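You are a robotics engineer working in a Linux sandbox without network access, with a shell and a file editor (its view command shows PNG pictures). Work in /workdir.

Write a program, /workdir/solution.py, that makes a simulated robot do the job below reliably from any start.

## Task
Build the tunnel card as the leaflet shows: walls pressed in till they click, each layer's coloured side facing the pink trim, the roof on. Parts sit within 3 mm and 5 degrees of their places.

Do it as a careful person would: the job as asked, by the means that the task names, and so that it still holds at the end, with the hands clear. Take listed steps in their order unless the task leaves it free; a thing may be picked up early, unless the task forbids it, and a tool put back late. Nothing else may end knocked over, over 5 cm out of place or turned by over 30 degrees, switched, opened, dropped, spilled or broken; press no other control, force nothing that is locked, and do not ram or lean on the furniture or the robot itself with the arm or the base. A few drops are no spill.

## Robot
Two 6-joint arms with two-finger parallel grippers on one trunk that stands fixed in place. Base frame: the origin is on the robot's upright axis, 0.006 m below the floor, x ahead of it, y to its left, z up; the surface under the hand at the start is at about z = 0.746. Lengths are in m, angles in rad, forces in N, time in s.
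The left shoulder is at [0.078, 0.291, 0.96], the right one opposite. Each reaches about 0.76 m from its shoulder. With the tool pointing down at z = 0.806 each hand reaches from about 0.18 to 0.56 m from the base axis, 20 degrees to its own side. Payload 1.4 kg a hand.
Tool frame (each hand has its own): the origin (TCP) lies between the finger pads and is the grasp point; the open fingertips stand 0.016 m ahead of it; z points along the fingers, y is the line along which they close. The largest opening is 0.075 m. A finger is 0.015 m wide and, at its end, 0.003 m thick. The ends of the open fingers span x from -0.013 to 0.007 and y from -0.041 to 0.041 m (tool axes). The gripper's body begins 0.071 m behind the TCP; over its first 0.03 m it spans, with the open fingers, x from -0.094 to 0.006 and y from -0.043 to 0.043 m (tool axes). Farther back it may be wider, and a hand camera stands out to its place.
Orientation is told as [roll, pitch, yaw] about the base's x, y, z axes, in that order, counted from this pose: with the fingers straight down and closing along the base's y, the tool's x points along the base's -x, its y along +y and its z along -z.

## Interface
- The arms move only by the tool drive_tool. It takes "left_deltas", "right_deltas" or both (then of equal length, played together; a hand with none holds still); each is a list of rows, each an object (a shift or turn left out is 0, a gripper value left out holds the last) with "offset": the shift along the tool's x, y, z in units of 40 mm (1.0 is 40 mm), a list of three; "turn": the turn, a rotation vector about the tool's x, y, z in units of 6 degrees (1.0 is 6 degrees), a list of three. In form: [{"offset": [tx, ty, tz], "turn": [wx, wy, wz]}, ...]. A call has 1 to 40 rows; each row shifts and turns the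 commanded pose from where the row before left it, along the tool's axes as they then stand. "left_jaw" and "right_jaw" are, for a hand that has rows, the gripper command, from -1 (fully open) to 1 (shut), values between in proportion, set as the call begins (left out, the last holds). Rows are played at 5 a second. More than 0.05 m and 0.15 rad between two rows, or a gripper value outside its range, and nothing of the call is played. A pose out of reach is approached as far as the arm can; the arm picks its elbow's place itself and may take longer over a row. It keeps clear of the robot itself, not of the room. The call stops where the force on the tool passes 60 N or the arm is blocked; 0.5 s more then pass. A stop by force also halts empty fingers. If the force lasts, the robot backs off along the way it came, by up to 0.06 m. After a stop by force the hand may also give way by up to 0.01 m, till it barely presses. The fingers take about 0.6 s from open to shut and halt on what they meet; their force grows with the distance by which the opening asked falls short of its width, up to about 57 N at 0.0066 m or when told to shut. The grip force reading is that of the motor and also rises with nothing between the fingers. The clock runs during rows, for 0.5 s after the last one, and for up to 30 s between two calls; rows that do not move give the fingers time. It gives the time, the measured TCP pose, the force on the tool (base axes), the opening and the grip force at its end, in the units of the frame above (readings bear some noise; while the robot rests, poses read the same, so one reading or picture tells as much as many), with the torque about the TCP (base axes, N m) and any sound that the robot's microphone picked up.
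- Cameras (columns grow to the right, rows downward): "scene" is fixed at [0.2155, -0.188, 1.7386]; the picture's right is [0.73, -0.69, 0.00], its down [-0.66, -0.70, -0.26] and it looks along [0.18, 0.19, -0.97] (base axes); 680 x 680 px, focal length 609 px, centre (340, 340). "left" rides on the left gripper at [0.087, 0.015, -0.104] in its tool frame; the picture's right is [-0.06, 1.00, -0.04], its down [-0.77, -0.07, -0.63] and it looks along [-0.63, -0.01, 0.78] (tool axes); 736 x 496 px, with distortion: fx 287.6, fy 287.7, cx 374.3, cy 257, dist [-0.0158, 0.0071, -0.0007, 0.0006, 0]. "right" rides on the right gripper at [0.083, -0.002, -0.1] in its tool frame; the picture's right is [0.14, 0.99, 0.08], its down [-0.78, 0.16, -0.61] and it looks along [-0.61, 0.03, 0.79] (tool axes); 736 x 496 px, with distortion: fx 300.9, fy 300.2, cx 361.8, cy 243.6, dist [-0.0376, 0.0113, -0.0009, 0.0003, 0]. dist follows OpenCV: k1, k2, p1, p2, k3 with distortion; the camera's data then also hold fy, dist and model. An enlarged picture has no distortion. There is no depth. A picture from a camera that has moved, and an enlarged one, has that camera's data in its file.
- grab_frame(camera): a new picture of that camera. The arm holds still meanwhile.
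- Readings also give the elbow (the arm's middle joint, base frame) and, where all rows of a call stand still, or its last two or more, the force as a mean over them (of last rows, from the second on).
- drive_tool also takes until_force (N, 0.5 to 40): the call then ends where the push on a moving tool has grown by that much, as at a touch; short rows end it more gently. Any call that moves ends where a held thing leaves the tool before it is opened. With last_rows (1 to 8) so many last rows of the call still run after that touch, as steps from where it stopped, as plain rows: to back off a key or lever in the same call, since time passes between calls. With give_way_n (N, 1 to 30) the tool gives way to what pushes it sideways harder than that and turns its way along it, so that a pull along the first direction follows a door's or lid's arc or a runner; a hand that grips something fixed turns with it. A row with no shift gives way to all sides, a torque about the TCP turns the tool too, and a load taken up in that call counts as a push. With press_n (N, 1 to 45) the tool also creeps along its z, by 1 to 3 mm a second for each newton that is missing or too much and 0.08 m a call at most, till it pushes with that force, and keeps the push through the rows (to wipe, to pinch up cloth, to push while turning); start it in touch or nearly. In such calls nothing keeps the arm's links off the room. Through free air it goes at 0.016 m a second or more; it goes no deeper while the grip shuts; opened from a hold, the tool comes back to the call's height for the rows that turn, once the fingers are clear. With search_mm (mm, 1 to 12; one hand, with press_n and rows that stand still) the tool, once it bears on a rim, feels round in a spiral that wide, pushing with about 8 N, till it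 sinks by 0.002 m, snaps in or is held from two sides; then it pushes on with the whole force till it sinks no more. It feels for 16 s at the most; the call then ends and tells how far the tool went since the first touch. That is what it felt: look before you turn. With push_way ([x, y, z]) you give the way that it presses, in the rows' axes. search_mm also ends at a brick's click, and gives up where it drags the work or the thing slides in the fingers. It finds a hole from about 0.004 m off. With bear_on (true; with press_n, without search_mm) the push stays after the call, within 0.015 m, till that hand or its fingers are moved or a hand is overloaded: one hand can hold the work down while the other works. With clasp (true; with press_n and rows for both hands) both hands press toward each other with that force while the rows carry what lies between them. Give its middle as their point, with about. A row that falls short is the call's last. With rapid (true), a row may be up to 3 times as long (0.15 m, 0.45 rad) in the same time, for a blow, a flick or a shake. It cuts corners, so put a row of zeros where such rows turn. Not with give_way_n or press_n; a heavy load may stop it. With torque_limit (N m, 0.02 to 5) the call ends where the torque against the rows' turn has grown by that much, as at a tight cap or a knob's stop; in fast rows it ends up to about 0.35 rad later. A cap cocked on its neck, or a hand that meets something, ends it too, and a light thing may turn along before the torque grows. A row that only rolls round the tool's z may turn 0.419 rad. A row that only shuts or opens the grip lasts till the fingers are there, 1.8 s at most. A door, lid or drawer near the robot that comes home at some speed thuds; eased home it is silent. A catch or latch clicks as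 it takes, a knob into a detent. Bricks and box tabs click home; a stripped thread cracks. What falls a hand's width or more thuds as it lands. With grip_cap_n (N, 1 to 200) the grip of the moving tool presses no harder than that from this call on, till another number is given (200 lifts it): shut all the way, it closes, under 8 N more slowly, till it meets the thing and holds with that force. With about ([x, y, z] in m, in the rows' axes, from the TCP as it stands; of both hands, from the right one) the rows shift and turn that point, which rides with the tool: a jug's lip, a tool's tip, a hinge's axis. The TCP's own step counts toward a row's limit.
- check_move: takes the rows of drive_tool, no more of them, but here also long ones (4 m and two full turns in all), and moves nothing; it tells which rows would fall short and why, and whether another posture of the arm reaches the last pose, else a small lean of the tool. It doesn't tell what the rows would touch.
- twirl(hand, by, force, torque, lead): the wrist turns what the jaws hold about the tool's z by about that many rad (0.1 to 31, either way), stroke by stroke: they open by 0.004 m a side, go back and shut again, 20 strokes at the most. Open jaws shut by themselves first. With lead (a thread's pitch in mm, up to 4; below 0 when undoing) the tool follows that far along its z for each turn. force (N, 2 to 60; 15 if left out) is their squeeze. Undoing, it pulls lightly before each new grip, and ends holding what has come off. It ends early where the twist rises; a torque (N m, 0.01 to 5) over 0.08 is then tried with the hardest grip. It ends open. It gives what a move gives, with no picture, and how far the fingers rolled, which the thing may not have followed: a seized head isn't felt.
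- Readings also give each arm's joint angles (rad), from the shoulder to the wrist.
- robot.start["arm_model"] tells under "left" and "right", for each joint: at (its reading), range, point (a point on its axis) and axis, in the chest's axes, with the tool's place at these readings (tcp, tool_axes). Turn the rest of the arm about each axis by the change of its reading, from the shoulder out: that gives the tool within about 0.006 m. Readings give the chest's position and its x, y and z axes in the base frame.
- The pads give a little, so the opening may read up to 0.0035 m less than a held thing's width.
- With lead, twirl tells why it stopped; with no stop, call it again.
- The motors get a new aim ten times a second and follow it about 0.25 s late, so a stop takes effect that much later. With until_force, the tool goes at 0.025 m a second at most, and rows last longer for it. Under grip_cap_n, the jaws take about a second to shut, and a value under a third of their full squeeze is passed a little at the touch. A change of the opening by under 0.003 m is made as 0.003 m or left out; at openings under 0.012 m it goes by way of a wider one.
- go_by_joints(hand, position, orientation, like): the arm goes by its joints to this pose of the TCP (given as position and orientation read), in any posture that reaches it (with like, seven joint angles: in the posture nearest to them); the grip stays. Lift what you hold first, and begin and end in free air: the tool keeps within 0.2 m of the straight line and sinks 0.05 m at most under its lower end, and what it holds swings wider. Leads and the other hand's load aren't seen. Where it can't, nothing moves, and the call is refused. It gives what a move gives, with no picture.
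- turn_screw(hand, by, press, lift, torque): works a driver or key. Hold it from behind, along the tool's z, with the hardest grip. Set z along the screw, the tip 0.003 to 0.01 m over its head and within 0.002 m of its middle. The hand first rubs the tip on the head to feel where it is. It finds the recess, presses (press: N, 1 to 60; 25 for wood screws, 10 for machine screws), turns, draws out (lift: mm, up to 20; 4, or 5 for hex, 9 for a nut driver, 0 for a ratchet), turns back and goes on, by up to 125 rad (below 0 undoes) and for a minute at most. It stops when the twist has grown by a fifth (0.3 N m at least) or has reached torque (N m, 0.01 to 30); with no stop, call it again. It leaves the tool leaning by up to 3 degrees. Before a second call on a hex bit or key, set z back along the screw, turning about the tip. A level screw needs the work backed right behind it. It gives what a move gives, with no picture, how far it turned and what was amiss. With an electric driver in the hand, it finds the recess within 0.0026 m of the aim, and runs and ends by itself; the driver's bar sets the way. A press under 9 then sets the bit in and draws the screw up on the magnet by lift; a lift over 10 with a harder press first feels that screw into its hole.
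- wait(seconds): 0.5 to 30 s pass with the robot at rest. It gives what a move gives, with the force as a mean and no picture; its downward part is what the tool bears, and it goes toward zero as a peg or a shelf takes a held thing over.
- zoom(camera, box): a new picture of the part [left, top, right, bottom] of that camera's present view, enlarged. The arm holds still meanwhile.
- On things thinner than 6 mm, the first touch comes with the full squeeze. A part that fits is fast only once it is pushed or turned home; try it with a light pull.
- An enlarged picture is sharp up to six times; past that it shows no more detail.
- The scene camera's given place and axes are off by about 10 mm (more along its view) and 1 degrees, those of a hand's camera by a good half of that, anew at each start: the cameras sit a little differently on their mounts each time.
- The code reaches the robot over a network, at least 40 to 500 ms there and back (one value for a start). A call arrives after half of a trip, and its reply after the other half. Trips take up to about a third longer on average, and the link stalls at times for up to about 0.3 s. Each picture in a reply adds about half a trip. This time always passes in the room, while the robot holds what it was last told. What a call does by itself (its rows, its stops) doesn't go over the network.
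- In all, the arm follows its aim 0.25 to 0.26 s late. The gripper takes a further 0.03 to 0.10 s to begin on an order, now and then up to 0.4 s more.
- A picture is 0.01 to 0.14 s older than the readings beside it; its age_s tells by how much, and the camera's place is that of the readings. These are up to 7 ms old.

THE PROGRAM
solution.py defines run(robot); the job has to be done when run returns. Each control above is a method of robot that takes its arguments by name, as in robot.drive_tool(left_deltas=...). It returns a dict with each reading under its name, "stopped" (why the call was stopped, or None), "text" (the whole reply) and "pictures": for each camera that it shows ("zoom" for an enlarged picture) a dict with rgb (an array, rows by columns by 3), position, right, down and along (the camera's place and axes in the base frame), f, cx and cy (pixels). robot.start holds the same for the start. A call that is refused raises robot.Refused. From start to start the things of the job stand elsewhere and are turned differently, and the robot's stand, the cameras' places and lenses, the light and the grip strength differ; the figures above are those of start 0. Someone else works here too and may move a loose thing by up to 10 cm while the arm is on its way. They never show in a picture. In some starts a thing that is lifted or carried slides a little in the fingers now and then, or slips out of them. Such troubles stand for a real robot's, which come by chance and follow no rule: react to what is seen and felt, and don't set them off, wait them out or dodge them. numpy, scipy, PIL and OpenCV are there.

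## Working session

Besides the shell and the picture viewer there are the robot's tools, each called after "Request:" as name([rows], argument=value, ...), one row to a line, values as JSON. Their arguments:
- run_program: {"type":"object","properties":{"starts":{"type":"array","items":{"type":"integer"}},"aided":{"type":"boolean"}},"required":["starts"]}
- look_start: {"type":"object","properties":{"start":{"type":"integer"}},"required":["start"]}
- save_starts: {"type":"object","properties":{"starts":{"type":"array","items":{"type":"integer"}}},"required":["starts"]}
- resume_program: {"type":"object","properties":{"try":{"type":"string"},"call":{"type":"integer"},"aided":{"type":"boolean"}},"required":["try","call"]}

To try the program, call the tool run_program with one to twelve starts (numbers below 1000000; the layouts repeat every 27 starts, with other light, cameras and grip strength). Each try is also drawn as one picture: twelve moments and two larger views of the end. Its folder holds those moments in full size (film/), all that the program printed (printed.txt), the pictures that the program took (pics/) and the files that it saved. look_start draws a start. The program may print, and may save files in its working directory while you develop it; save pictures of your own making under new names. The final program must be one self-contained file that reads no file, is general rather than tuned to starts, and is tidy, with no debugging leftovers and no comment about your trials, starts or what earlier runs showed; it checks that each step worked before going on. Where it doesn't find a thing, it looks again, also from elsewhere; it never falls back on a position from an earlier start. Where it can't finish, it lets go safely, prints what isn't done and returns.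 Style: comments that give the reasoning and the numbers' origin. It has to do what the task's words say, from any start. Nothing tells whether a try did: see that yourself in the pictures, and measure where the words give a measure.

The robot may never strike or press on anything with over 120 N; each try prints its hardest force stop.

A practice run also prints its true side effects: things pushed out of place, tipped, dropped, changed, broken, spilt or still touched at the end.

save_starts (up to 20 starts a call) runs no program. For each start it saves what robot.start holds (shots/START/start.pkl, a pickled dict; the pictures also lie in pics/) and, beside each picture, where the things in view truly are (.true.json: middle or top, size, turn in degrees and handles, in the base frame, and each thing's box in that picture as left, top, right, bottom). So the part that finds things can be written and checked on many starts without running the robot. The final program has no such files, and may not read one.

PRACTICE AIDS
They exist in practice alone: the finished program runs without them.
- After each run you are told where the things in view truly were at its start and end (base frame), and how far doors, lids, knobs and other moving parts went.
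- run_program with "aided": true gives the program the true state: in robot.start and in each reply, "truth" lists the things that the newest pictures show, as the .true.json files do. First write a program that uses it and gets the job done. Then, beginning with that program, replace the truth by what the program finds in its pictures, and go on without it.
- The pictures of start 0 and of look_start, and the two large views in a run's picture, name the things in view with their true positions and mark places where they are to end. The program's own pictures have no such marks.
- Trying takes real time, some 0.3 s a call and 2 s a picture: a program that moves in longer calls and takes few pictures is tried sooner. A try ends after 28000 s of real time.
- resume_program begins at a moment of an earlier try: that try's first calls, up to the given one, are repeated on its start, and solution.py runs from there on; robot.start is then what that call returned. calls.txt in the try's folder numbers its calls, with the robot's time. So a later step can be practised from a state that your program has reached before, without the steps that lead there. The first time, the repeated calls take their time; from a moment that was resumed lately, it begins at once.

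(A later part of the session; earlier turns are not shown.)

```bash
cd /workdir && cat src/d_vision.py src/e_arm.py
```

```text
# ---------------------------------------------------------------------------------------------
# Seeing. The parts' edges are laid over the pictures and the poses of parts and cameras are
# adjusted till they agree. The board is the reference, so no reading of the arms enters.
# ---------------------------------------------------------------------------------------------

WIDE, NARROW = (9, 6, 4, 2.5, 1.5), (4, 2.5, 1.5)       # how far (px) edges are sought, in turn


def best(results):
    return max(results, key=lambda result: result[0])


class Body:
    """Something with a pose on the board, and with what is expected of that pose."""

    def __init__(self, T, shape=None, name=""):
        self.shape, self.name = shape, name
        self.expect(T, 5, 3)

    def expect(self, T, mm, degrees, pivot=np.eye(4)):
        """Start from T, which may be off by so much along and about the body's own axes, or
        those of a pivot on it. The slack's columns are these six steps."""
        self.T = self.expected = T
        sizes = np.r_[np.broadcast_to(mm, 3), np.broadcast_to(degrees, 3) * DEG]
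        self.slack = motion(pivot, np.zeros(3)) * sizes


class View(Body):
    """A picture, freed of its distortion, and its camera's pose (x right, y down, z ahead)."""

    def __init__(self, T, data):
        super().__init__(T)
        rgb, self.f = data["rgb"], np.array([data["f"], data.get("fy", data["f"])])
        self.centre = np.array([data["cx"], data["cy"]]) - 0.5      # counted from pixel middles
        self.size = np.array(rgb.shape[1::-1])
        self.usable = np.zeros(rgb.shape[:2], np.uint8)
        self.usable[4:-4, 4:-4] = 1
        if data.get("dist") is not None:
            K = np.diag([*self.f, 1.0])
            K[:2, 2] = self.centre
            u, v = cv2.initUndistortRectifyMap(K, np.array(data["dist"], float), None, K,
                                               tuple(self.size), cv2.CV_32F)
            rgb = cv2.remap(rgb, u, v, cv2.INTER_CUBIC, borderMode=cv2.BORDER_REPLICATE)
            self.usable &= cv2.remap(self.usable, u, v, cv2.INTER_NEAREST)
        self.rgb = cv2.GaussianBlur(rgb.astype(np.float32), (0, 0), 0.6)
        self.edge_maps, self.sure = {}, False       # sure: the board has been made out in it
        self.src = data.get("src")  # DEV

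    def project(self, p):
        return p[..., :2] / np.maximum(p[..., 2:], 5) * self.f + self.centre

    def pixel(self, uv):
        """Row and column; what lies outside falls on the rim, which is never usable."""
        uv = np.clip(uv + 0.5, 0, self.size - 1).astype(np.intp)
        return uv[..., 1], uv[..., 0]

    def cover(self, centres, radii):
        """Leave out where these balls are seen: the robot is in the way there."""
        centres = carry(inverse(self.T), centres)
        ahead = centres[:, 2] > radii + 15
        centres, radii = centres[ahead], radii[ahead]
        sizes = self.f[0] * (radii + 2) * np.linalg.norm(centres, axis=1) / centres[:, 2] ** 2
        for (u, v), size in zip(self.project(centres), sizes):
            cv2.circle(self.usable, (int(u), int(v)), int(size), 0, -1)

    def edge_map(self, blur):
        """For eight directions, how near each pixel is to a clear edge across that direction."""
        if blur not in self.edge_maps:
            smooth = cv2.GaussianBlur(self.rgb, (0, 0), 0.8)
            gx, gy = (cv2.Sobel(smooth, cv2.CV_32F, *d, scale=1 / 8) for d in ((1, 0), (0, 1)))
            a, b = (gx * gx - gy * gy).sum(2), (2 * gx * gy).sum(2)
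            power = np.hypot(a, b)
            layers = []
            for angle in np.arange(8) * np.pi / 4:
                along = np.maximum((a * np.cos(angle) + b * np.sin(angle)) / (power + 60), 0)
                near = cv2.dilate(np.float32(along ** 2 * self.usable), np.ones((blur | 1,) * 2))
                layers.append(cv2.GaussianBlur(near, (0, 0), blur / 2))
            layers = np.stack(layers, 2)
            self.edge_maps[blur] = (layers - 0.5 * layers.mean(2, keepdims=True)) \
                * self.usable[..., None]
        return self.edge_maps[blur]


def hidden(points, eye, bodies):
    """Which points (board axes) have one of the bodies between them and the eye."""
    ray = unit(eye - points)
    result = np.zeros(len(points), bool)
    for body in bodies:
        p = carry(inverse(body.T), points)[:, None]
        d = 1 / (ray @ body.T[:3, :3] + 1e-9)[:, None]
        a = (body.shape.boxes[:, :3] + 0.05 - p) * d
        b = (body.shape.boxes[:, 3:] - 0.05 - p) * d
        enter, leave = np.minimum(a, b).max(2), np.maximum(a, b).min(2)
        short = enter < np.linalg.norm(eye - points, axis=1)[:, None]
        result |= ((enter < leave) & (leave > 0) & short).any(1)
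    return result


def edge_points(body, view, bodies, gap=7):
    """Points every few pixels on the body's visible edges: place in the body's axes, the
    edge's normal in the picture, and the edge's number."""
    e = body.shape.edges
    M = inverse(view.T) @ body.T
    eye = inverse(M)[:3, 3]
    run = e[:, 3:6] - e[:, :3]
    length = np.linalg.norm(run, axis=1)
    # Points are laid densely in space and then thinned to even gaps in the picture.
    count = np.ceil(length / np.clip(length / 40, 0.6, 2.5)).astype(int)
    which = np.repeat(np.arange(len(e)), count)
    first = np.cumsum(count) - count
    dp = (run / count[:, None])[which]
    p = e[which, :3] + dp * (np.arange(len(which)) - first[which] + 0.5)[:, None]
    pc = carry(M, p)
    uv = view.project(pc)
    duv = view.project(carry(M, p + dp / 2)) - view.project(carry(M, p - dp / 2))
    pixels = np.minimum(np.linalg.norm(duv, axis=1), 50)
    gone = np.cumsum(pixels)
    gone -= (gone - pixels)[first][which]
    left = gone[first + count - 1][which] - gone
    gaps = gap * (1 + 1.5 * e[which, 12:].any(1))
    keep = np.floor((gone - left) / 2 / gaps) > np.floor(((gone - left) / 2 - pixels) / gaps)
    keep &= (np.minimum(gone - pixels / 2, left + pixels / 2) > 1.5) & (pc[:, 2] > 20)
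    keep &= view.usable[view.pixel(uv)] > 0
    p, uv, normal, which = p[keep], uv[keep], unit(duv[keep, ::-1] * [1, -1]), which[keep]
    sight = unit(eye - p)
    keep = np.maximum((sight * e[which, 6:9]).sum(1), (sight * e[which, 9:12]).sum(1)) > 0.03
    apart = view.project(carry(M, p + e[which, 13:] * [1, 0, 0])) - uv
    keep &= (e[which, 13] == 0) | (np.abs((apart * normal).sum(1)) > 2)
    keep[keep] = ~hidden(carry(body.T, p[keep]), view.T[:3, 3], bodies)
    return p[keep], normal[keep], which[keep]


def find_edges(view, uv, normal, line, reach):
    """How far along its normal the picture's edge lies from each point, and how clear it is."""
    s = np.arange(-reach - 4, reach + 4.1, 0.5)
    along = normal[:, ::-1] * [-1, 1]
    profile = 0
    for side in (-1.3, 0, 1.3):
        at = uv + along * side * (1 + line[:, None])
        at = np.float32(at[:, None] + normal[:, None] * s[:, None])
        profile += cv2.remap(view.rgb, at[..., 0], at[..., 1], cv2.INTER_CUBIC,
                             borderMode=cv2.BORDER_REPLICATE) / 3
    # An edge is a step in colour; a grid line is brighter than both its sides.
    step = np.linalg.norm(profile[:, 6:-2] - profile[:, 2:-6], axis=2) / 2
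    grey = profile.mean(2)
    ridge = 2 * (grey[:, 4:-4] - (grey[:, :-8] + grey[:, 8:]) / 2)
    ridge = np.where(np.abs(grey[:, :-8] - grey[:, 8:]) < 20, ridge, 0)
    strength, s = np.where(line[:, None] > 0, ridge, step), s[5:-5]
    before, here, after = strength[:, :-2], strength[:, 1:-1], strength[:, 2:]
    clear = np.maximum(here, 0) ** 2 / (here ** 2 + 8 ** 2)
    merit = (here >= before) * (here > after) * clear * np.maximum(here, 0) ** 0.3
    peak = np.arange(len(uv)), (merit * np.exp(-(s / reach) ** 2)).argmax(1)
    before, here, after = before[peak], here[peak], after[peak]
    shift = s[peak[1]] + 0.25 * (after - before) / np.maximum(2 * here - before - after, 1e-3)
    return shift, clear[peak] * (merit[peak] > 0)


def slopes(body, view, points):
    """Where these points lie in the picture, and how far (px) a step of the body or of the
    camera moves them across their edges."""
    p, normal, _ = points
    M = inverse(view.T) @ body.T
    pc = carry(M, p)
    g = normal * view.f / pc[:, 2:]
    g = np.c_[g, -(g * pc[:, :2]).sum(1) / pc[:, 2]]
    gb = g @ M[:3, :3]
    return view.project(pc), np.c_[gb, np.cross(p, gb)], -np.c_[g, np.cross(pc, g)]


def importance(by_body, slack):
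    """Weights for edge points, larger for the few that alone fix some direction of the pose."""
    J = by_body @ slack
    leverage = (J @ np.linalg.inv(J.T @ J + 100 * np.eye(6)) * J).sum(1)
    return 0.5 + 0.5 * leverage * len(J) / (leverage.sum() + 1e-9)


def fit(views, bodies, matched, free, reaches=(6, 4, 2.5, 1.5)):
    """Adjust the poses of the free bodies and views till the edges of the matched bodies lie
    on those in the pictures. Gives, for each matched body, the share of its edges found."""
    slot = {b: slice(6 * i, 6 * i + 6) for i, b in enumerate(free)}
    hold = block_diag(*(np.linalg.inv(b.slack @ b.slack.T) for b in free))
    for reach in reaches:
        groups = [(b, v, edge_points(b, v, bodies)) for b in matched for v in views]
        groups = [group for group in groups if len(group[2][0])]
        if not groups:
            return dict.fromkeys([*matched, "all"], 0.0)
        for _ in range(2):
            columns = []
            for body, view, points in groups:
                uv, by_body, by_view = slopes(body, view, points)
                line = body.shape.edges[points[2], 12]
                rows = np.zeros((len(uv), len(hold)))
                for thing, change in ((body, by_body), (view, by_view)):
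                    if thing in slot:
                        rows[:, slot[thing]] = change
                columns.append((rows, by_body, np.where(line, -1, matched.index(body)),
                                *find_edges(view, uv, points[1], line, reach)))
            J, by_body, owner, shift, clear = map(np.concatenate, zip(*columns))
            back = np.concatenate([step_between(b.T, b.expected) for b in free])
            step = np.zeros(len(hold))
            # Far-off matches lose their say. Neighbouring points err alike, so each one is
            # counted as good to a pixel only.
            for width in np.array([1, 0.7, 0.5, 0.4, 0.4]) * reach:
                weight = clear / (1 + ((shift - J @ step) / width) ** 2) ** 2
                step = np.linalg.solve(J.T @ (J * weight[:, None]) + hold,
                                       J.T @ (weight * shift) + hold @ back)
            for body in free:
                body.T = stepped(body.T, step[slot[body]])
    found = (np.abs(shift - J @ step) < 1) & (clear > 0.3)
    shares = {"all": found[owner >= 0].sum() / ((owner >= 0).sum() + 20)}
    for i, body in enumerate(matched):
        weight = importance(by_body[owner == i], body.slack)
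        shares[body] = weight @ found[owner == i] / (weight.sum() + 5)
    return shares


def colours(view):
    """Hue (degrees) and saturation (0 to 1) of each pixel."""
    hsv = cv2.cvtColor(cv2.GaussianBlur(view.rgb, (0, 0), 1) + 4, cv2.COLOR_RGB2HSV)
    return hsv[..., 0], hsv[..., 1]


def place_by_colour(view, bodies, mm, degrees, random):
    """A first rough pose of a camera that may be far off: try many poses of the board, keep
    those that lay its blue top and pink trim best on these colours, and narrow in on them."""
    hue, saturation = colours(view)
    blue = (np.abs(hue - 224) < 24) * np.clip((saturation - 0.17) / 0.1, 0, 1)
    pink = (np.abs((hue + 20) % 360 - 180) > 155) * np.clip((saturation - 0.25) / 0.15, 0, 1)
    maps = np.float32(np.dstack([2 * blue - 1, 2 * pink - 1]) * view.usable[..., None])
    x, y = (g.ravel() for g in np.meshgrid(np.arange(-175, 176, 17.5), np.arange(-385, 386, 17.5)))
    on_board = (np.abs(x) < 150) & (np.abs(y) < 360)
    on_base = (np.abs(x - 2) < 42) & (np.abs(y) < 78)
    tops = np.r_[bodies[0].shape.boxes, bodies[1].shape.boxes]
    tops = np.c_[(tops[:, :2] + tops[:, 3:5]) / 2, tops[:, 5]]
    trim = [(-31, y, 12) for y in range(-63, 64, 7)]
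    points = np.r_[np.c_[x, y, 12 * on_base], tops, trim]
    # The base, the holders and the trim are small but they alone fix the board's long axis.
    weight = np.r_[np.where(on_base, -3, 2 * on_board - 1), [-2] * len(tops), [3] * len(trim)]
    channel = np.r_[[0] * (len(x) + len(tops)), [1] * len(trim)]
    start, mean = inverse(view.T), np.zeros(6)
    spread = np.diag(np.r_[np.broadcast_to(mm, 3), np.broadcast_to(degrees, 3) * DEG] ** 2)
    for blur in (9, 7, 5, 4, 3, 3, 2, 2, 2, 1.5, 1.5, 1.5):
        seen = ~hidden(points, view.T[:3, 3], bodies)
        steps = random.multivariate_normal(mean, spread, 3000 if blur > 6 else 700)
        turns = start[:3, :3] @ Rotation.from_rotvec(steps[:, 3:]).as_matrix()
        p = points[seen] @ turns.transpose(0, 2, 1) + carry(start, steps[:, :3])[:, None]
        value = cv2.GaussianBlur(maps, (0, 0), blur)[(*view.pixel(view.project(p)),
                                                      channel[seen])]
        good = steps[np.argsort(value @ weight[seen])[-40:]]
        spread = 1.5 * np.cov(good.T) + 0.2 * np.outer(good.mean(0) - mean, good.mean(0) - mean)
        mean = good.mean(0)
        view.T = inverse(stepped(start, mean))


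def edge_scores(body, views, bodies, poses, blur, most=140):
    """How well the body's edges, as now visible, would lie on edges at each of these poses."""
    total, count = np.zeros(len(poses)), 20
    for view in views:
        points = edge_points(body, view, bodies, gap=4)
        weight = np.cumsum(importance(slopes(body, view, points)[1], body.slack))
        chosen = np.searchsorted(weight, np.arange(0, len(weight) - 0.5, max(len(weight) / most, 1)))
        p, normal = points[0][chosen], points[1][chosen]
        way = np.rint(np.arctan2(normal[:, 1], normal[:, 0]) / np.pi * 8).astype(int) % 8
        M = np.float32(inverse(view.T) @ poses)
        at = view.project(np.float32(p) @ M[:, :3, :3].transpose(0, 2, 1) + M[:, None, :3, 3])
        total += view.edge_map(blur)[(*view.pixel(at), way)].sum(1)
        count += len(p)
    return total / count


def search(body, views, bodies, random, blurs=(8, 6, 4, 3, 2, 2)):
    """Move the body to where its edges fit best within its slack: for errors too large for fit."""
    mean, spread = np.zeros(6), body.slack @ body.slack.T
    body.T = body.expected
    for blur in blurs:
        steps = random.multivariate_normal(mean, spread, 1500)
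        poses = np.tile(np.eye(4), (len(steps), 1, 1))
        poses[:, :3, :3] = Rotation.from_rotvec(steps[:, 3:]).as_matrix()
        poses[:, :3, 3] = steps[:, :3]
        score = edge_scores(body, views, bodies, body.expected @ poses, blur)
        score -= 0.002 * (np.linalg.solve(body.slack, steps.T) ** 2).sum(0)
        good = steps[np.argsort(score)[-40:]]
        mean, spread = good.mean(0), 1.7 * np.cov(good.T)
        body.T = stepped(body.expected, good[-1])


def locate(body, views, bodies, random, enough=0.8, searches=2):
    """Fit a body where it is expected; if that leaves edges unexplained, search round it too."""
    results = [(fit(views, bodies, [body], [body], NARROW)[body], body.T)]
    for blurs in [(3, 2, 2)] + [(6, 4, 3, 2, 2)] * (searches - 1):
        if best(results)[0] < enough:
            search(body, views, bodies, random, blurs)
            results.append((fit(views, bodies, [body], [body], NARROW)[body], body.T))
    found, body.T = best(results)
    LOG('  locate', body.name, np.array([r[0] for r in results]), SIX(body.T), SIX(inverse(body.expected) @ body.T))  # DEV
    return found


def hunt(body, views, bodies, starts, shifts):
    """Look for a body at each of these poses, moved by each of these shifts."""
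    leads, results = [], []
    for T in starts:
        body.expect(T, 3, 3)
        poses = np.tile(T, (len(shifts), 1, 1))
        poses[:, :3, 3] += shifts
        score = edge_scores(body, views, bodies, poses, 3)
        leads.append((score.max(), poses[score.argmax()]))
    for score, T in sorted(leads, key=lambda lead: -lead[0])[:5]:
        body.expect(T, 3, 3)
        results.append((fit(views, bodies, [body], [body], NARROW)[body], body.T))
        LOG('  hunt', body.name, score, results[-1][0], SIX(body.T))  # DEV
    found, body.T = best(results)
    return found


def all_round(poses, radius, degrees):
    """Starts and shifts for a hunt on level ground round these poses."""
    marks, fine = np.arange(-(radius // 50), radius // 50 + 1) * 50, np.arange(-24, 25, 3.0)
    return ([shifted(turned(T, yaw * DEG * UP), (x, y, 0))
             for T, x, y, yaw in product(poses, marks, marks, range(-degrees, degrees + 1, 6))],
            list(product(fine, fine, [0])))


# ---------------------------------------------------------------------------------------------
# The arms. Their readings are off by degrees, so each picture of the board from a hand is also
# used to learn where that arm truly is for given readings.
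# ---------------------------------------------------------------------------------------------

class Trouble(Exception):
    """A step did not work; the state of things has to be looked at anew."""


# The chain of robot.start["arm_model"], with the upper arm upright, the forearm level and the
# tool pointing down (mm, in the arm's own plane).
SQUARE = np.array([0, 0, 90, 90, 90, 0]) * DEG
PIVOTS = np.array([(60, 0, 919), (80, 0, 960), (80, 0, 1224), (325, 0, 1284), (325, 0, 1210),
                   (325, 0, 1175)], float)
TOOL_DOWN = np.diag([-1.0, 1.0, -1.0])
UPPER_ARM, FOREARM, FOREARM_RISE = 264, np.hypot(245, 60), np.arctan2(60, 245)
# Rough places and masses (kg) of the links, and the sag (rad per N m) that their weight causes.
LINKS = np.array([(80, 0, 1090, 1.4), (210, 0, 1270, 1), (345, 0, 1240, 0.45),
                  (325, 0, 1190, 0.35), (325, 0, 1130, 0.6)])
SAG = np.array([0, 1, 0.7, 8, 13, 0]) / 1000
# How far each motor falls behind its command (rad per N m), as the readings show under load.
GIVE = np.array([3, 2.6, 2.3, 77, 85, 85]) / 1000


@lru_cache(None)
def hand_balls(opening):
    """Balls (x, y, z, radius; tool axes, true mm) that fill out the fingers and the gripper."""
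    balls = []
    for z in (15, 11, 7, 2, -4, -11, -20, -30, -40):
        r = np.interp(z, (-44, -12, 16), (21.5, 8, 2.8)) / 2
        back = np.interp(z, (-45, -35, -20, 16), (-94, -65, -43, -7))
        for x in np.linspace(back + r, 6 - r, int((6 - back) / (2 * r + 2)) + 1):
            balls += [(x, side * (opening / 2 + r), z, r) for side in (-1, 1)]
    wide = max(43, opening / 2 + 24) - 13
    balls += [(x, y, -63, 15) for x in np.linspace(-81, -7, 5) for y in np.linspace(-wide, wide, 5)]
    return np.array(balls + [(-44, 0, z, 31) for z in (-95, -120, -145)] + [(-84, 0, -88, 17)])


class Arm:
    """One arm. Tool poses that go in and out are true poses in board axes."""

    def __init__(self, cell, name):
        self.cell, self.name = cell, name
        self.side = 1 if name == "left" else -1
        self.axes = np.array([(0, 0, -self.side), (0, 1, 0), (0, 1, 0), (0, 1, 0),
                              (self.side, 0, 0), (0, 0, self.side)], float)
        self.limits = np.delete(cell.robot.start["arm_model"][name]["range"], 2, 0)
        self.mount = inverse(self.reading()) @ camera_pose(cell.robot.start["pictures"][name])
        self.command = self.reading()   # the sum of all rows so far; the tool trails it
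        self.trust = 20                 # on how many readings in free air that sum rests
        # Learnt errors: of the arm's foot, the joints' zeros, their sag, and the tool.
        self.errors = np.zeros((4, 6))
        self.rest = np.zeros(6)         # what these leave unexplained in the latest picture
        self.held = self.grasp = None   # a part, and how it was meant to be held
        self.grip = None                # its pose in the tool's axes, as last seen

    # ----- geometry

    def chain(self, q):
        """The tool's pose (robot's base frame, mm) and each link's motion for joint angles."""
        T, links = pose((0, 300 * self.side, 0)), []
        for pivot, axis, angle in zip(PIVOTS, self.axes, q - SQUARE):
            R = cv2.Rodrigues(axis * angle)[0]
            T = T @ pose(pivot - R @ pivot, R)
            links.append(T)
        links = np.array(links)
        pivots = np.einsum("nij,nj->ni", links[:, :3, :3], PIVOTS) + links[:, :3, 3]
        axes = np.einsum("nij,nj->ni", links[:, :3, :3], self.axes)
        masses = np.einsum("nij,nj->ni", links[1:, :3, :3], LINKS[:, :3]) + links[1:, :3, 3]
        levers = masses[None] - pivots[:, None]
        turning = levers[..., 0] * axes[:, 1:2] - levers[..., 1] * axes[:, :1]
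        loads = np.triu(turning, -1) @ LINKS[:, 3] * 9.81e-3
        return T @ pose((281, 0, 1043.7), TOOL_DOWN), pivots, axes, loads

    def solve(self, T):
        """Joint angles (elbow up) for a tool pose, and the millimetres of reach to spare."""
        wrist = carry(T, (-44, 0, -166.3)) - (60, 300 * self.side, 960)
        heading = np.arctan2(wrist[1], wrist[0])
        out = np.array([np.cos(heading), np.sin(heading), 0])
        x, y, z = T[:3, :3].T
        lean, pitch = np.arcsin(z[1] * out[0] - z[0] * out[1]), np.arctan2(z @ out, -z[2])
        r, h = wrist @ out - 20 - 74 * np.sin(pitch), wrist[2] + 74 * np.cos(pitch)
        bend = (r * r + h * h - UPPER_ARM ** 2 - FOREARM ** 2) / (2 * UPPER_ARM * FOREARM)
        bend = np.arccos(np.clip(bend, -1, 1))
        lift = np.arctan2(r, h) - np.arctan2(FOREARM * np.sin(bend),
                                             UPPER_ARM + FOREARM * np.cos(bend))
        inward = -out * np.cos(pitch) - UP * np.sin(pitch)
        q = [-self.side * heading, lift, bend + FOREARM_RISE,
             np.pi - pitch - lift - bend - FOREARM_RISE, np.pi / 2 + self.side * lean,
             self.side * np.arctan2(y @ inward, x @ inward)]
        return np.array(q), UPPER_ARM + FOREARM - np.hypot(r, h)

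    def reading(self):
        state = self.cell.state
        R = Rotation.from_euler("xyz", state[self.name + "_orientation"]).as_matrix()
        return pose(np.array(state[self.name + "_position"]) * 1000, R @ TOOL_DOWN)

    def opening(self):
        return self.cell.state[self.name + "_opening"] * 1000

    def pushed(self):
        """Whether the hand rests on something. In free air, friction feigns up to 14 N sideways,
        but under 4 N upward and 0.2 N m."""
        force, torque = (self.cell.state[self.name + key] for key in ("_force", "_wrist_torque"))
        return force[2] > 6.5 or np.linalg.norm(force) > 20 or np.linalg.norm(torque) > 0.6

    def sighted(self):
        return any(arm is self for arm, _, _ in self.cell.sightings)

    def foot(self):
        """The robot's base frame as this arm has it, in board axes and true millimetres."""
        shoulder = pose((60, 300 * self.side, 960))
        return stepped(self.cell.stand @ shoulder, self.errors[0]) @ inverse(shoulder)

    def joint_errors(self, q):
        return self.errors[1] + (SAG + self.errors[2]) * self.chain(q)[3]

    def tool(self):
        """Where the tool is now."""
        q = self.solve(self.reading())[0]
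        T = self.foot() @ self.chain(q + self.joint_errors(q))[0]
        return scaled(stepped(T, self.errors[3] + self.rest), 1 / self.cell.scale)

    def joints_for(self, T):
        """The joint readings at which the tool is at T, and how freely the arm gets there: the
        reach to spare in mm, where a joint 0.01 rad from its limit counts as 1.5 mm."""
        T = scaled(T, self.cell.scale) @ inverse(stepped(np.eye(4), self.errors[3] + self.rest))
        q, spare = self.solve(inverse(self.foot()) @ T)
        q = q - self.joint_errors(q - self.errors[1])
        return q, min(spare, 150 * np.r_[q - self.limits[:, 0], self.limits[:, 1] - q].min())

    def camera(self, T=None):
        return (self.tool() if T is None else T) @ scaled(self.mount, 1 / self.cell.scale)

    def hand(self, T, opening):
        """Centres and radii of balls that fill out the hand and its camera with the tool at T."""
        # The housing's radius is 21 mm; so far from the fingertips it strays more than they do.
        housing = carry(self.mount, (0, 0, -16))
        stalk = np.linspace((-15, 0, housing[2]), housing, 7)
        hand = np.r_[hand_balls(round(opening)), np.c_[stalk, [9] * 6 + [27]]] / self.cell.scale
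        return carry(T, hand[:, :3]), hand[:, 3]

    def balls(self, T=None, opening=None):
        """The same for the whole arm; as it stands now, unless told otherwise."""
        T = self.tool() if T is None else T
        centres, radii = self.hand(T, self.opening() if opening is None else opening)
        pivots = self.chain(self.joints_for(T)[0])[1]
        limbs = np.r_[np.linspace(*pivots[1:3], 6), np.linspace(*pivots[2:4], 7), pivots[4:5]]
        return (np.r_[centres, carry(self.foot(), limbs) / self.cell.scale],
                np.r_[radii, [45] * 13, 60])

    # ----- moving

    def drive(self, steps, opening=None):
        call = {self.name + "_deltas": [{"offset": (step[:3] / 40).tolist(),
                                         "turn": (step[3:] / (6 * DEG)).tolist()} for step in steps]}
        if opening is not None:
            call[self.name + "_jaw"] = float(np.clip(1 - opening / 37.5, -1, 1))
        reply = self.cell.note(self.cell.robot.drive_tool(**call))
        for step in steps:
            self.command = stepped(self.command, step)
        if reply["stopped"] or "out of reach" in reply["text"]:
            self.command, self.trust = self.reading(), 0
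        if reply["stopped"]:
            raise Trouble(f"the {self.name} arm was {reply['stopped']}")

    def arrive(self):
        """After a move through free air, the tool lies within 6 mm and a degree of its command.
        Where the robot has cut a move short, this is how the sum of the rows is set right."""
        if self.pushed():
            raise Trouble(f"the {self.name} hand has run into something")
        lag = step_between(self.command, self.reading())
        self.trust = 1 + self.trust * (np.linalg.norm(lag * [1, 1, 1, 250, 250, 250]) < 10)
        self.command = stepped(self.command, lag / self.trust)

    def set_jaws(self, opening):
        self.drive(np.zeros((4, 6)), opening)

    def follow(self, aims, start, opening=None):
        """Drive through these poses, given as readings, counting the rows from the start pose."""
        aims = [start] + [T for A, B in zip([start] + aims, aims) for T in between(A, B, 36)]
        steps = [step_between(A, B) for A, B in zip(aims, aims[1:])]
        for first in range(0, len(steps), 39):
            self.drive(steps[first:first + 39] + [np.zeros(6)], opening)

    def move(self, *poses, pace=30, nudge=False, opening=None):
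        """Drive the tool through these poses, at so many mm a row; it ends about 2 mm off.
        A nudge adds the way from here to there to the command, and so keeps earlier corrections."""
        aims = [self.chain(np.clip(self.joints_for(T)[0], *(self.limits + (0.01, -0.01)).T))[0]
                for A, B in zip((self.tool(), *poses), poses) for T in between(A, B, pace)]
        self.follow(aims, self.reading() if nudge else self.command, opening)

    def bear_down(self, T, point, forces):
        """With the tool stopped at T, push straight down through a point with each of these
        forces in turn. The wrist is thirty times as soft as the shoulder, so a command straight
        down would push sideways too; each joint is sent as far ahead as it will give.
        Tells how far from T the tool has got."""
        q = self.joints_for(T)[0]
        pivots, axes = self.chain(q + self.joint_errors(q))[1:3]
        levers = np.cross(axes, pivots - carry(inverse(self.foot()), point * self.cell.scale))
        loads = np.outer(forces, levers[:, 2] / 1000)
        self.follow([self.chain(q + (GIVE + SAG) * load)[0] for load in loads], self.command)
        return np.linalg.norm((self.reading() - self.chain(q + SAG * loads[-1])[0])[:3, 3])

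    def settle(self, T, within=1.3):
        """The soft joints stop short or go too far, so what is left is driven again."""
        for _ in range(4):
            step = step_between(self.tool(), T)
            if np.linalg.norm(step * [1, 1, 1, 60, 60, 60]) < within or self.pushed():
                return
            self.move(stepped(self.tool(), 0.8 * step), nudge=True)


def camera_pose(data):
    R = Rotation.from_matrix(np.c_[data["right"], data["down"], data["along"]]).as_matrix()
    return pose(np.array(data["position"]) * 1000, R)


def pointing(tilt, towards, flip=False):
    """Tool axes with the fingers tilted from straight down towards a compass direction (degrees
    from x). The camera trails below the fingers, or with flip it rides above them."""
    R = Rotation.from_euler("ZY", (towards, -tilt), degrees=True).as_matrix() @ TOOL_DOWN
    return R * [-1, -1, 1] if flip else R
```

```bash
cd /workdir && cat src/f_cell.py src/g_find.py
```

```text
class Cell:
    """The robot and what it knows of the board and the things on it."""

    def __init__(self, robot):
        self.robot, self.state = robot, robot.start
        self.random = np.random.default_rng(0)
        # Till it is seen, the board is taken to lie in the middle of both arms' reach.
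        self.stand, self.scale = inverse(pose((460, 0, 750))), 0.96
        self.arms = [Arm(self, "left"), Arm(self, "right")]
        self.board = Body(np.eye(4), board_shape(), "board")
        self.base = Body(np.eye(4), base_shape(), "base")
        self.parts, self.clicks = [], 0
        self.drawn = False              # whether the board has been drawn nearer
        self.sightings = []             # (arm, joint readings, its camera's pose as seen)

    def note(self, reply):
        self.state = reply
        self.clicks += "snap" in reply["text"] or "click" in reply["text"]
        for arm in self.arms:
            if arm.held:
                arm.held.T = arm.tool() @ arm.grip
        return reply

    def other(self, arm):
        return self.arms[arm is self.arms[0]]

    def bodies(self):
        return [self.board, self.base] + self.parts

    def built(self):
        return [part for part in self.parts if part.placed]

    def seat(self, part):
        """Where the part is to end. Layers and roof go in at the walls' tops, which may lean."""
        T = self.base.T @ part.place
        walls = [wall for wall in self.built() if wall.kind == "wall"]
        if part.kind == "wall" or len(walls) < 2:
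            return T
        left, right = (carry(inverse(self.base.T) @ wall.T, WALL_HEIGHT * UP) for wall in walls)
        x, y = (left + right)[:2] / 2 - (SLOT_X, 0)
        return stepped(T, (x, y, 0, 0, 0, (right[0] - left[0]) / (2 * SLOT_Y)))

    # ----- learning the arms' errors

    def calibrate(self):
        """Fit the board's place, the kit's size and both arms' errors to all sightings."""
        # How large each may be: the board lies level; the joints' zeros are off by degrees.
        arm_slack = [3, 3, 3, .006, .006, .006, .02, .02, .02, .05, .05, .05,
                     1e-6, .001, .001, .004, .004, 1e-6, 1, 1, 1, .005, .005, .005]
        slack = np.r_[0.05, 300, 300, 30, 0.002, 0.002, 0.3, arm_slack, arm_slack]
        noise = np.array([0.6, 0.6, 0.6, 0.003, 0.003, 0.003])
        for _ in range(2):
            J, misses = (np.array(x) / noise[:, None] for x in
                         zip(*(self.sighting_error(*s) for s in self.sightings)))
            level = Rotation.from_matrix(self.stand[:3, :3]).as_rotvec()[:2]
            now = np.r_[self.scale - 0.96, 0, 0, self.stand[2, 3] + 750, level, 0,
                        np.ravel([arm.errors for arm in self.arms])]
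            weight = np.ones(len(J))
            for _ in range(4):
                A, b = (J * weight[:, None, None]).reshape(-1, len(slack)), misses.ravel()
                step = np.linalg.solve(A.T @ J.reshape(A.shape) + np.diag(slack ** -2),
                                       A.T @ b - now / slack ** 2)
                weight = 1 / (1 + ((misses[..., 0] - J @ step) ** 2).mean(1) / 4)
            self.scale += step[0]
            self.stand = stepped(np.eye(4), step[1:7]) @ self.stand
            for arm, change in zip(self.arms, step[7:].reshape(2, 4, 6)):
                arm.errors += change

    def sighting_error(self, arm, q, camera):
        """How the modelled tool moves with each unknown, and how far it is from the seen one."""
        foot = arm.foot()
        T, pivots, axes, loads = arm.chain(q + arm.joint_errors(q))
        T, pivots, axes = stepped(foot @ T, arm.errors[3]), carry(foot, pivots), axes @ foot[:3, :3].T
        joints = np.r_[np.cross(axes, T[:3, 3] - pivots).T, axes.T]
        own = np.c_[motion(foot @ pose((60, 300 * arm.side, 960)), T[:3, 3]),
                    joints, joints * loads, motion(T, T[:3, 3])]
        J = np.c_[np.r_[-camera[:3, 3], 0, 0, 0], motion(np.eye(4), T[:3, 3]),
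                  own * (arm is self.arms[0]), own * (arm is self.arms[1])]
        step = step_between(T, scaled(camera, self.scale) @ inverse(arm.mount))
        return J, (step.reshape(2, 3) @ T[:3, :3].T).reshape(6, 1)

    def learn(self, arm, view):
        """Take in where a picture has shown the arm's camera to be."""
        q = arm.solve(arm.reading())[0]
        self.sightings = [s for s in self.sightings
                          if s[0] is not arm or np.abs(s[1] - q).max() > 0.05]
        self.sightings.append((arm, q, view.T))
        kept = self.other(arm).camera()
        self.calibrate()
        self.pin(arm, view.T)
        if self.other(arm).sighted():
            self.pin(self.other(arm), kept)

    def pin(self, arm, camera):
        arm.rest = np.zeros(6)
        seen = scaled(camera, self.scale) @ inverse(arm.mount)
        arm.rest = step_between(scaled(arm.tool(), self.scale), seen)

    # ----- pictures

    def photograph(self, camera, T, points=None):
        """A picture from a camera that is at T; enlarged, if it need only show these points."""
        if points is None:
            view = View(T, self.robot.grab_frame(camera=camera)["pictures"][camera])
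        else:
            whole = View(T, self.robot.start["pictures"][camera])
            uv = np.clip(whole.project(carry(inverse(T), points)), 0, whole.size)
            half = whole.size / 2 * np.clip(((np.ptp(uv, axis=0) + 20) / whole.size).max(), 0.2, 1)
            middle = np.clip((uv.min(0) + uv.max(0)) / 2, half, whole.size - half)
            box = [int(v) for v in (*(middle - half), *(middle + half))]
            view = View(T, self.robot.zoom(camera=camera, box=box)["pictures"]["zoom"])
        for arm in self.arms:
            view.cover(*arm.balls())
        return view

    def find_board(self, view, mm, degrees):
        """Place a camera whose pose is only roughly known. Gives the share of edges found."""
        start, results = view.T, [(0, view.T)]
        while len(results) < 7 and results[-1][0] < 0.8:
            view.T = start
            place_by_colour(view, self.bodies(), mm, degrees, self.random)
            view.expect(view.T, 20, 5)
            found = fit([view], self.bodies(), [self.board, self.base], [view], WIDE)
            results.append((found[self.board], view.T))
        found, view.T = best(results)
        return found

    def find_parts(self, view):
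        """The same for a picture that shows little of the board: by all that stands on it."""
        resting = [body for body in self.bodies() if all(body is not arm.held for arm in self.arms)]
        start, results = view.T, [(0, view.T)]
        while len(results) < 40 and results[-1][0] < 0.72:
            step = self.random.normal(size=6) * [5, 5, 5, 0.01, 0.01, 0.01]
            view.expect(stepped(start, step), 8, 1.5)
            results.append((fit([view], self.bodies(), resting, [view], WIDE)["all"], view.T))
        LOG('  by parts', np.sort([r[0] for r in results])[-8:])  # DEV
        found, view.T = best(results)
        return found

    def glance(self, arm):
        """A picture from a hand, with its camera placed by what is in it. A true fit finds over
        0.65 of the edges; one that is a grid square off, under 0.56."""
        view = self.photograph(arm.name, arm.camera())
        if arm.sighted():
            means = (lambda: fit([view], self.bodies(), [self.board], [view])[self.board],
                     lambda: self.find_board(view, 10, 2), lambda: self.find_parts(view))
        else:
            slack = ((25, 25, 15), 3) if self.sightings else ((45, 70, 20), (3, 3, 6))
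            means = (lambda: self.find_board(view, *slack),)
        for place in means:
            view.expect(arm.camera(), 2, 0.5)
            found = place()
            LOG('glance' if found > 0.62 else '  wide', arm.name, found, SIX(inverse(arm.camera()) @ view.T), self.scale)  # DEV
            if found > 0.62:
                view.sure = True
                self.learn(arm, view)
                return view
        view.T = arm.camera()
        return view

    def calibrate_mount(self, arm):
        """The camera's given place is some millimetres off; the fingers in its picture tell how."""
        view = View(np.eye(4), self.robot.grab_frame(camera=arm.name)["pictures"][arm.name])
        fingers = Body(np.eye(4), finger_shape(arm.opening()))
        fingers.expect(inverse(arm.mount), 6, 0.6)
        search(fingers, [view], [], self.random)
        found = fit([view], [], [fingers], [fingers], (4, 3, 2, 1.5))[fingers]
        LOG('mount', arm.name, found, step_between(fingers.expected, fingers.T) / [1, 1, 1, DEG, DEG, DEG])  # DEV
        if found > 0.75:
            arm.mount = inverse(fingers.T)
        return found > 0.75

    # ----- keeping clear

    def clearance(self, arm, T, opening=None, ignore=(), beside=None, grip=None):
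        """The least gap between the hand at T, with what it holds, and all else. The other arm,
        given as balls, is kept 15 mm farther off than things are."""
        centres, radii = arm.balls(T, opening)
        if grip is not None:
            part, G = grip
            hull = carry(T @ G, part.shape.hull)
            centres, radii = np.r_[centres, hull], np.r_[radii, np.zeros(len(hull))]
            ignore = (*ignore, part)
        x, z = centres[:, 0], centres[:, 2]
        # The leaflet stands at least 15 mm behind the board and leans back by over 25 degrees.
        gaps = [z - radii, (165 - x) * 0.9 + z * 0.42 - radii]
        for body in self.bodies():
            if body not in ignore:
                p, boxes = carry(inverse(body.T), centres)[:, None], body.shape.boxes
                outside = np.maximum(np.maximum(boxes[:, :3] - p, p - boxes[:, 3:]), 0)
                gaps.append(np.sqrt((outside ** 2).sum(2).min(1)) - radii)
        if beside is not None:
            gaps.append((cdist(centres, beside[0]) - beside[1]).min(1) - radii - 15)
        return np.min(gaps)

    def travel(self, arm, goal, opening=None):
        """Move to a pose by a way that is in reach and clear of everything."""
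        start, beside = arm.tool(), self.other(arm).balls()
        grip = (arm.held, arm.grip) if arm.held else None
        widths = [arm.opening()] + ([] if opening is None else [opening])

        def room(T):
            return min(self.clearance(arm, T, w, beside=beside, grip=grip) for w in widths)

        # Less than the gap asked for is kept only close to an end that itself has less.
        ends = [(T[:3, 3], room(T), arm.joints_for(T)[1]) for T in (start, goal)]

        def free(A, B, keep):
            for T in between(A, B, 10):
                need = min(keep, *(gap - 1 + keep / 100 * np.linalg.norm(T[:3, 3] - p)
                                   for p, gap, _ in ends))
                if arm.joints_for(T)[1] < min(4, *(e[2] - 1 for e in ends)) or room(T) < need:
                    return False
            return True

        for keep, way in self.ways(arm, start, goal):
            if all(free(A, B, keep) for A, B in zip([start] + way, way + [goal])):
                LOG('travel', arm.name, keep, len(way), goal[:3, 3])  # DEV
                arm.move(*way, goal, pace=18 if arm.held else 30, opening=opening)
                return arm.arrive()
        raise Trouble(f"no free way for the {arm.name} arm")

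    def ways(self, arm, start, goal):
        """The gap to keep and the poses to pass: none, then over the top, then ever wider
        detours. The wider gap allows for a part that slides down in the fingers."""
        for keep in (24, 12):
            yield keep, []
            for back, up in product((0, 40, 80), (0, 20, 45, 80, 120)):
                z = max(start[2, 3], goal[2, 3]) + up
                yield keep, [shifted(T, (-back, 0, z - T[2, 3])) for T in (start, goal)]
        q = (arm.joints_for(start)[0] + arm.joints_for(goal)[0]) / 2
        middle = scaled(arm.foot() @ arm.chain(q)[0], 1 / self.scale)
        for spread in np.linspace(0, 1, 150):
            a, b, c = self.random.normal((-30, 20 * arm.side, 50), 50, (3, 3)) * spread
            yield 12, [shifted(start, a * [0.4, 0.4, 1]), shifted(middle, 1.5 * b),
                       shifted(goal, c * [0.4, 0.4, 1])]


# ---------------------------------------------------------------------------------------------
# Finding the board and the parts
# ---------------------------------------------------------------------------------------------

def viewpoint(arm, target, distance, tilt, towards):
    """The tool pose from which the target is seen 20 degrees off the fingers' direction, that
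    is in the middle of the half of the picture that the fingers leave free."""
    T = pose(turn=pointing(tilt, towards))
    sight = T[:3, :3] @ (-np.sin(20 * DEG), 0, np.cos(20 * DEG))
    return shifted(T, np.array(target) - distance * sight - arm.camera(T)[:3, 3])


def look_from(cell, arm, target, distance, tilt, towards, room=25):
    """Go to the free viewpoint nearest to the one wished for, and take a picture. If the board
    is not made out in it, other viewpoints are tried."""
    beside, tried = cell.other(arm).balls(), []
    changes = cell.random.normal(size=(400, 3)) * np.linspace(0, 3, 400)[:, None]
    for change in sorted(changes, key=np.linalg.norm):
        # From more than 70 degrees to the side the layers are seen only edge on.
        wish = (distance, tilt, towards) + change * (25, 8, 12)
        T = viewpoint(arm, target, *wish[:2], np.clip(wish[2], -70, 70))
        new = len(tried) < 4 and all(np.linalg.norm(change - old) > 2 for old in tried)
        if new and arm.joints_for(T)[1] > 12 and cell.clearance(arm, T, 75, beside=beside) > room:
            cell.travel(arm, T, 75)
            view = cell.glance(arm)
            if view.sure:
                return view
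            tried.append(change)
    raise Trouble(f"the {arm.name} arm finds no view of the board")


def park(cell, arm):
    """Draw the arm back to its own side, out of the other one's way."""
    T = pose((270, 300 * arm.side, 990), pointing(10, -30 * arm.side))
    cell.travel(arm, scaled(arm.foot() @ T, 1 / cell.scale))


class Part(Body):
    """A part to be built in. place: its pose on the base. rim: how far above that place its foot
    meets the rim that it has to pass. turns: the turns that leave it looking the same."""

    def __init__(self, kind, name, stand, place):
        shape, grasps, self.rim, self.play = {
            "wall": (wall_shape(), wall_grasps(), BASE_TOP - SLOT_FLOOR, (0.5, 0.5)),
            "layer": (layer_shape(None), layer_grasps(), SLOT_FLOOR + WALL_HEIGHT - BASE_TOP, (0.45, 1.2)),
            "roof": (roof_shape(), roof_grasps(), ROOF_POCKET, (0.6, 0.6))}[kind]
        super().__init__(pose(stand), shape, name)
        self.kind, self.grasps, self.place = kind, grasps, pose(place)
        self.placed, self.clicked, self.setbacks = False, False, 0
        self.arm = None                 # the arm that held it last
        self.turns = [np.eye(4)] + [HALF_TURN] * (kind != "layer")


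def look_around(cell):
    """Pictures of each half of the board from several sides. From these alone it is worked out
    where the board lies and how the arms err."""
    cell.sightings, views = [], {}
    for arm in cell.arms:
        park(cell, arm)
    for arm in cell.arms:
        s = arm.side
        views[s] = [look_from(cell, arm, (x, y * s, 0), distance, tilt, towards * s, room)
                    for x, y, distance, tilt, towards, room in
                    ((-20, 80, 430, 15, -30, 110), (0, 200, 380, 5, 0, 90), (0, 30, 360, 25, -70, 70),
                     (0, 280, 350, 20, 20, 60), (40, 200, 340, 15, -45, 50))]
        park(cell, arm)
    return views


def survey(cell):
    """Find the board and the parts on it, and put these in the leaflet's order."""
    walls = [Part("wall", name, (*stand, 0), (SLOT_X, SLOT_Y * np.sign(stand[1]), SLOT_FLOOR))
             for name, stand in zip(("left wall", "right wall"), WALL_STANDS)]
    layers = [Part("layer", "layer", (*stand, 0), (SLOT_X, 0, BASE_TOP)) for stand in LAYER_STANDS]
    roof = Part("roof", "roof", ROOF_STAND, (SLOT_X, 0, SLOT_FLOOR + WALL_HEIGHT - ROOF_POCKET))
    cell.parts = walls + layers + [roof]
    for arm in cell.arms:
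        # Dark fingers may not stand out from what lies behind them; then from another place.
        if not cell.calibrate_mount(arm):
            park(cell, arm)
            cell.calibrate_mount(arm)
    views = look_around(cell)
    for part in cell.parts:
        seen = views[np.sign(part.T[1, 3])]
        if part.kind == "layer":
            still_there(cell, part, seen)
        else:
            hunt(part, seen[1:], cell.bodies(), *all_round([part.T], 50, 48 if part is roof else 18))
    # Light and cameras shift the colours, so the five are matched with the leaflet as a whole.
    faces = {layer: face_colour(cell, layer, views[1] + views[-1]) for layer in layers}
    layers = max(permutations(layers), key=lambda order: sum(
        unit(faces[layer]) @ unit(colour) for layer, (_, _, colour) in zip(order, LAYERS)))
    for groove, (layer, (name, window, _)) in enumerate(zip(layers, LAYERS)):
        LOG('colour', name, faces[layer], layer.T[:2, 3])  # DEV
        layer.name, layer.shape = name + " layer", layer_shape(window)
        layer.place[0, 3] += GROOVE_PITCH * (2 - groove)
    cell.parts = [*walls, *layers, roof]
    SNAP('survey', views[1] + views[-1], cell.bodies())  # DEV


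def seek(cell, part):
    """Look for a part that is not where it was."""
    x, y = part.T[:2, 3]
    arm = cell.arms[int(y < 0)]
    views = [look_from(cell, arm, (x, y, 0), 360, tilt, towards * arm.side, 70)
             for tilt, towards in ((5, 0), (20, 20), (20, -50))]
    part.T = shifted(levelled(part.T), 8 * UP * (part.kind == "roof"))
    # Walls and layers look alike, so the edges of the other parts are left out of the pictures.
    known = [body for body in cell.bodies() if body is not part]
    for view in views:
        points = np.vstack([carry(b.T, edge_points(b, view, known, gap=2)[0]) for b in known[1:]])
        view.cover(points, np.full(len(points), 1.5))
    found = hunt(part, views, cell.bodies(), *all_round([part.T], 100, 48))
    SNAP('hunted ' + part.name, views, cell.bodies())  # DEV
    if found < 0.6: raise ValueError('lost')  # DEV
    if found < 0.6:
        raise Trouble(f"the {part.name} is not to be found")


def face_colour(cell, layer, views):
    """The colour of the band above the layer's window, on the side towards the robot."""
    points = carry(layer.T, list(product([-1.6], range(-50, 51, 4), (82, 85))))
    samples = [np.ones((1, 3))]
    for view in views:
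        at, eye = view.pixel(view.project(carry(inverse(view.T), points))), view.T[:3, 3]
        facing = unit(points - eye) @ layer.T[:3, 0] > 0.25
        samples.append(view.rgb[at][facing & ~hidden(points, eye, cell.bodies()) & (view.usable[at] > 0)])
    return np.median(np.vstack(samples), axis=0)


def still_there(cell, part, views):
    """Measure a part anew where it was last seen at rest. A layer may lean in its stand."""
    start, results = part.T, []
    for lean in (0, -2, 2, -4, 4) if part.kind == "layer" else (0,):
        slack = ((0.4, 1.5, 0.3), (0.2, 1.5, 0.3)) if part.kind == "layer" else ((1.5, 1.5, 0.4), (0.5, 0.5, 1))
        part.expect(start @ pose(turn=(0, lean * DEG, 0)), *slack)
        results.append((locate(part, views, cell.bodies(), cell.random), part.T))
    found, part.T = best([(0.55, start)] + results)
    SNAP('there ' + part.name, views, cell.bodies())  # DEV
    return found > 0.55


def measure_tunnel(cell, views):
    """Find where the base has crept or been pushed to, with all that is built on it."""
    base, shape = cell.base, Shape()
    shape.edges, shape.boxes = list(base.shape.edges), list(base.shape.boxes)
    for part in cell.built():
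        place = np.tile(part.place[:3, 3], 2)
        shape.boxes += list(part.shape.boxes + place)
        if part.kind == "wall":
            shape.edges += list(part.shape.edges + np.r_[place, np.zeros(8)])
    tunnel = Body(base.T, shape.done(), "tunnel")
    bodies = [cell.board, tunnel] + [part for part in cell.parts if not part.placed]
    tunnel.expect(levelled(base.T), (2, 2, 0.2), (0.1, 0.1, 1))
    if locate(tunnel, views, bodies, cell.random, 0.72) < 0.5 \
            and hunt(tunnel, views, bodies, *all_round([levelled(base.T)], 100, 30)) < 0.5:
        SNAP('no tunnel', views, cell.bodies())  # DEV
        raise Trouble("the base is not to be seen")
    moved = tunnel.T @ inverse(base.T)
    for body in [base] + cell.built():
        body.T = moved @ body.T


def levelled(T):
    """The nearest pose that lies flat on the board."""
    return pose(T[:3, 3] * [1, 1, 0], UP * np.arctan2(T[1, 0], T[0, 0]))


def refine(cell, views, part):
    """Adjust cameras, base, walls and this part together: how they lie to each other then
    comes out to about 0.2 mm, better than where any of them is."""
    walls = [wall for wall in cell.built() if wall.kind == "wall"]
    cell.base.expect(levelled(cell.base.T), (2, 2, 0.2), (0.1, 0.1, 1))
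    for wall in walls:
        wall.expect(cell.seat(wall), 0.3, 0.3)
    for view in views:
        view.expect(view.T, 1, 0.3)
    things = [cell.base, *walls, part]
    return fit(views, cell.bodies(), [cell.board] + things, views + things, NARROW)[part]
```

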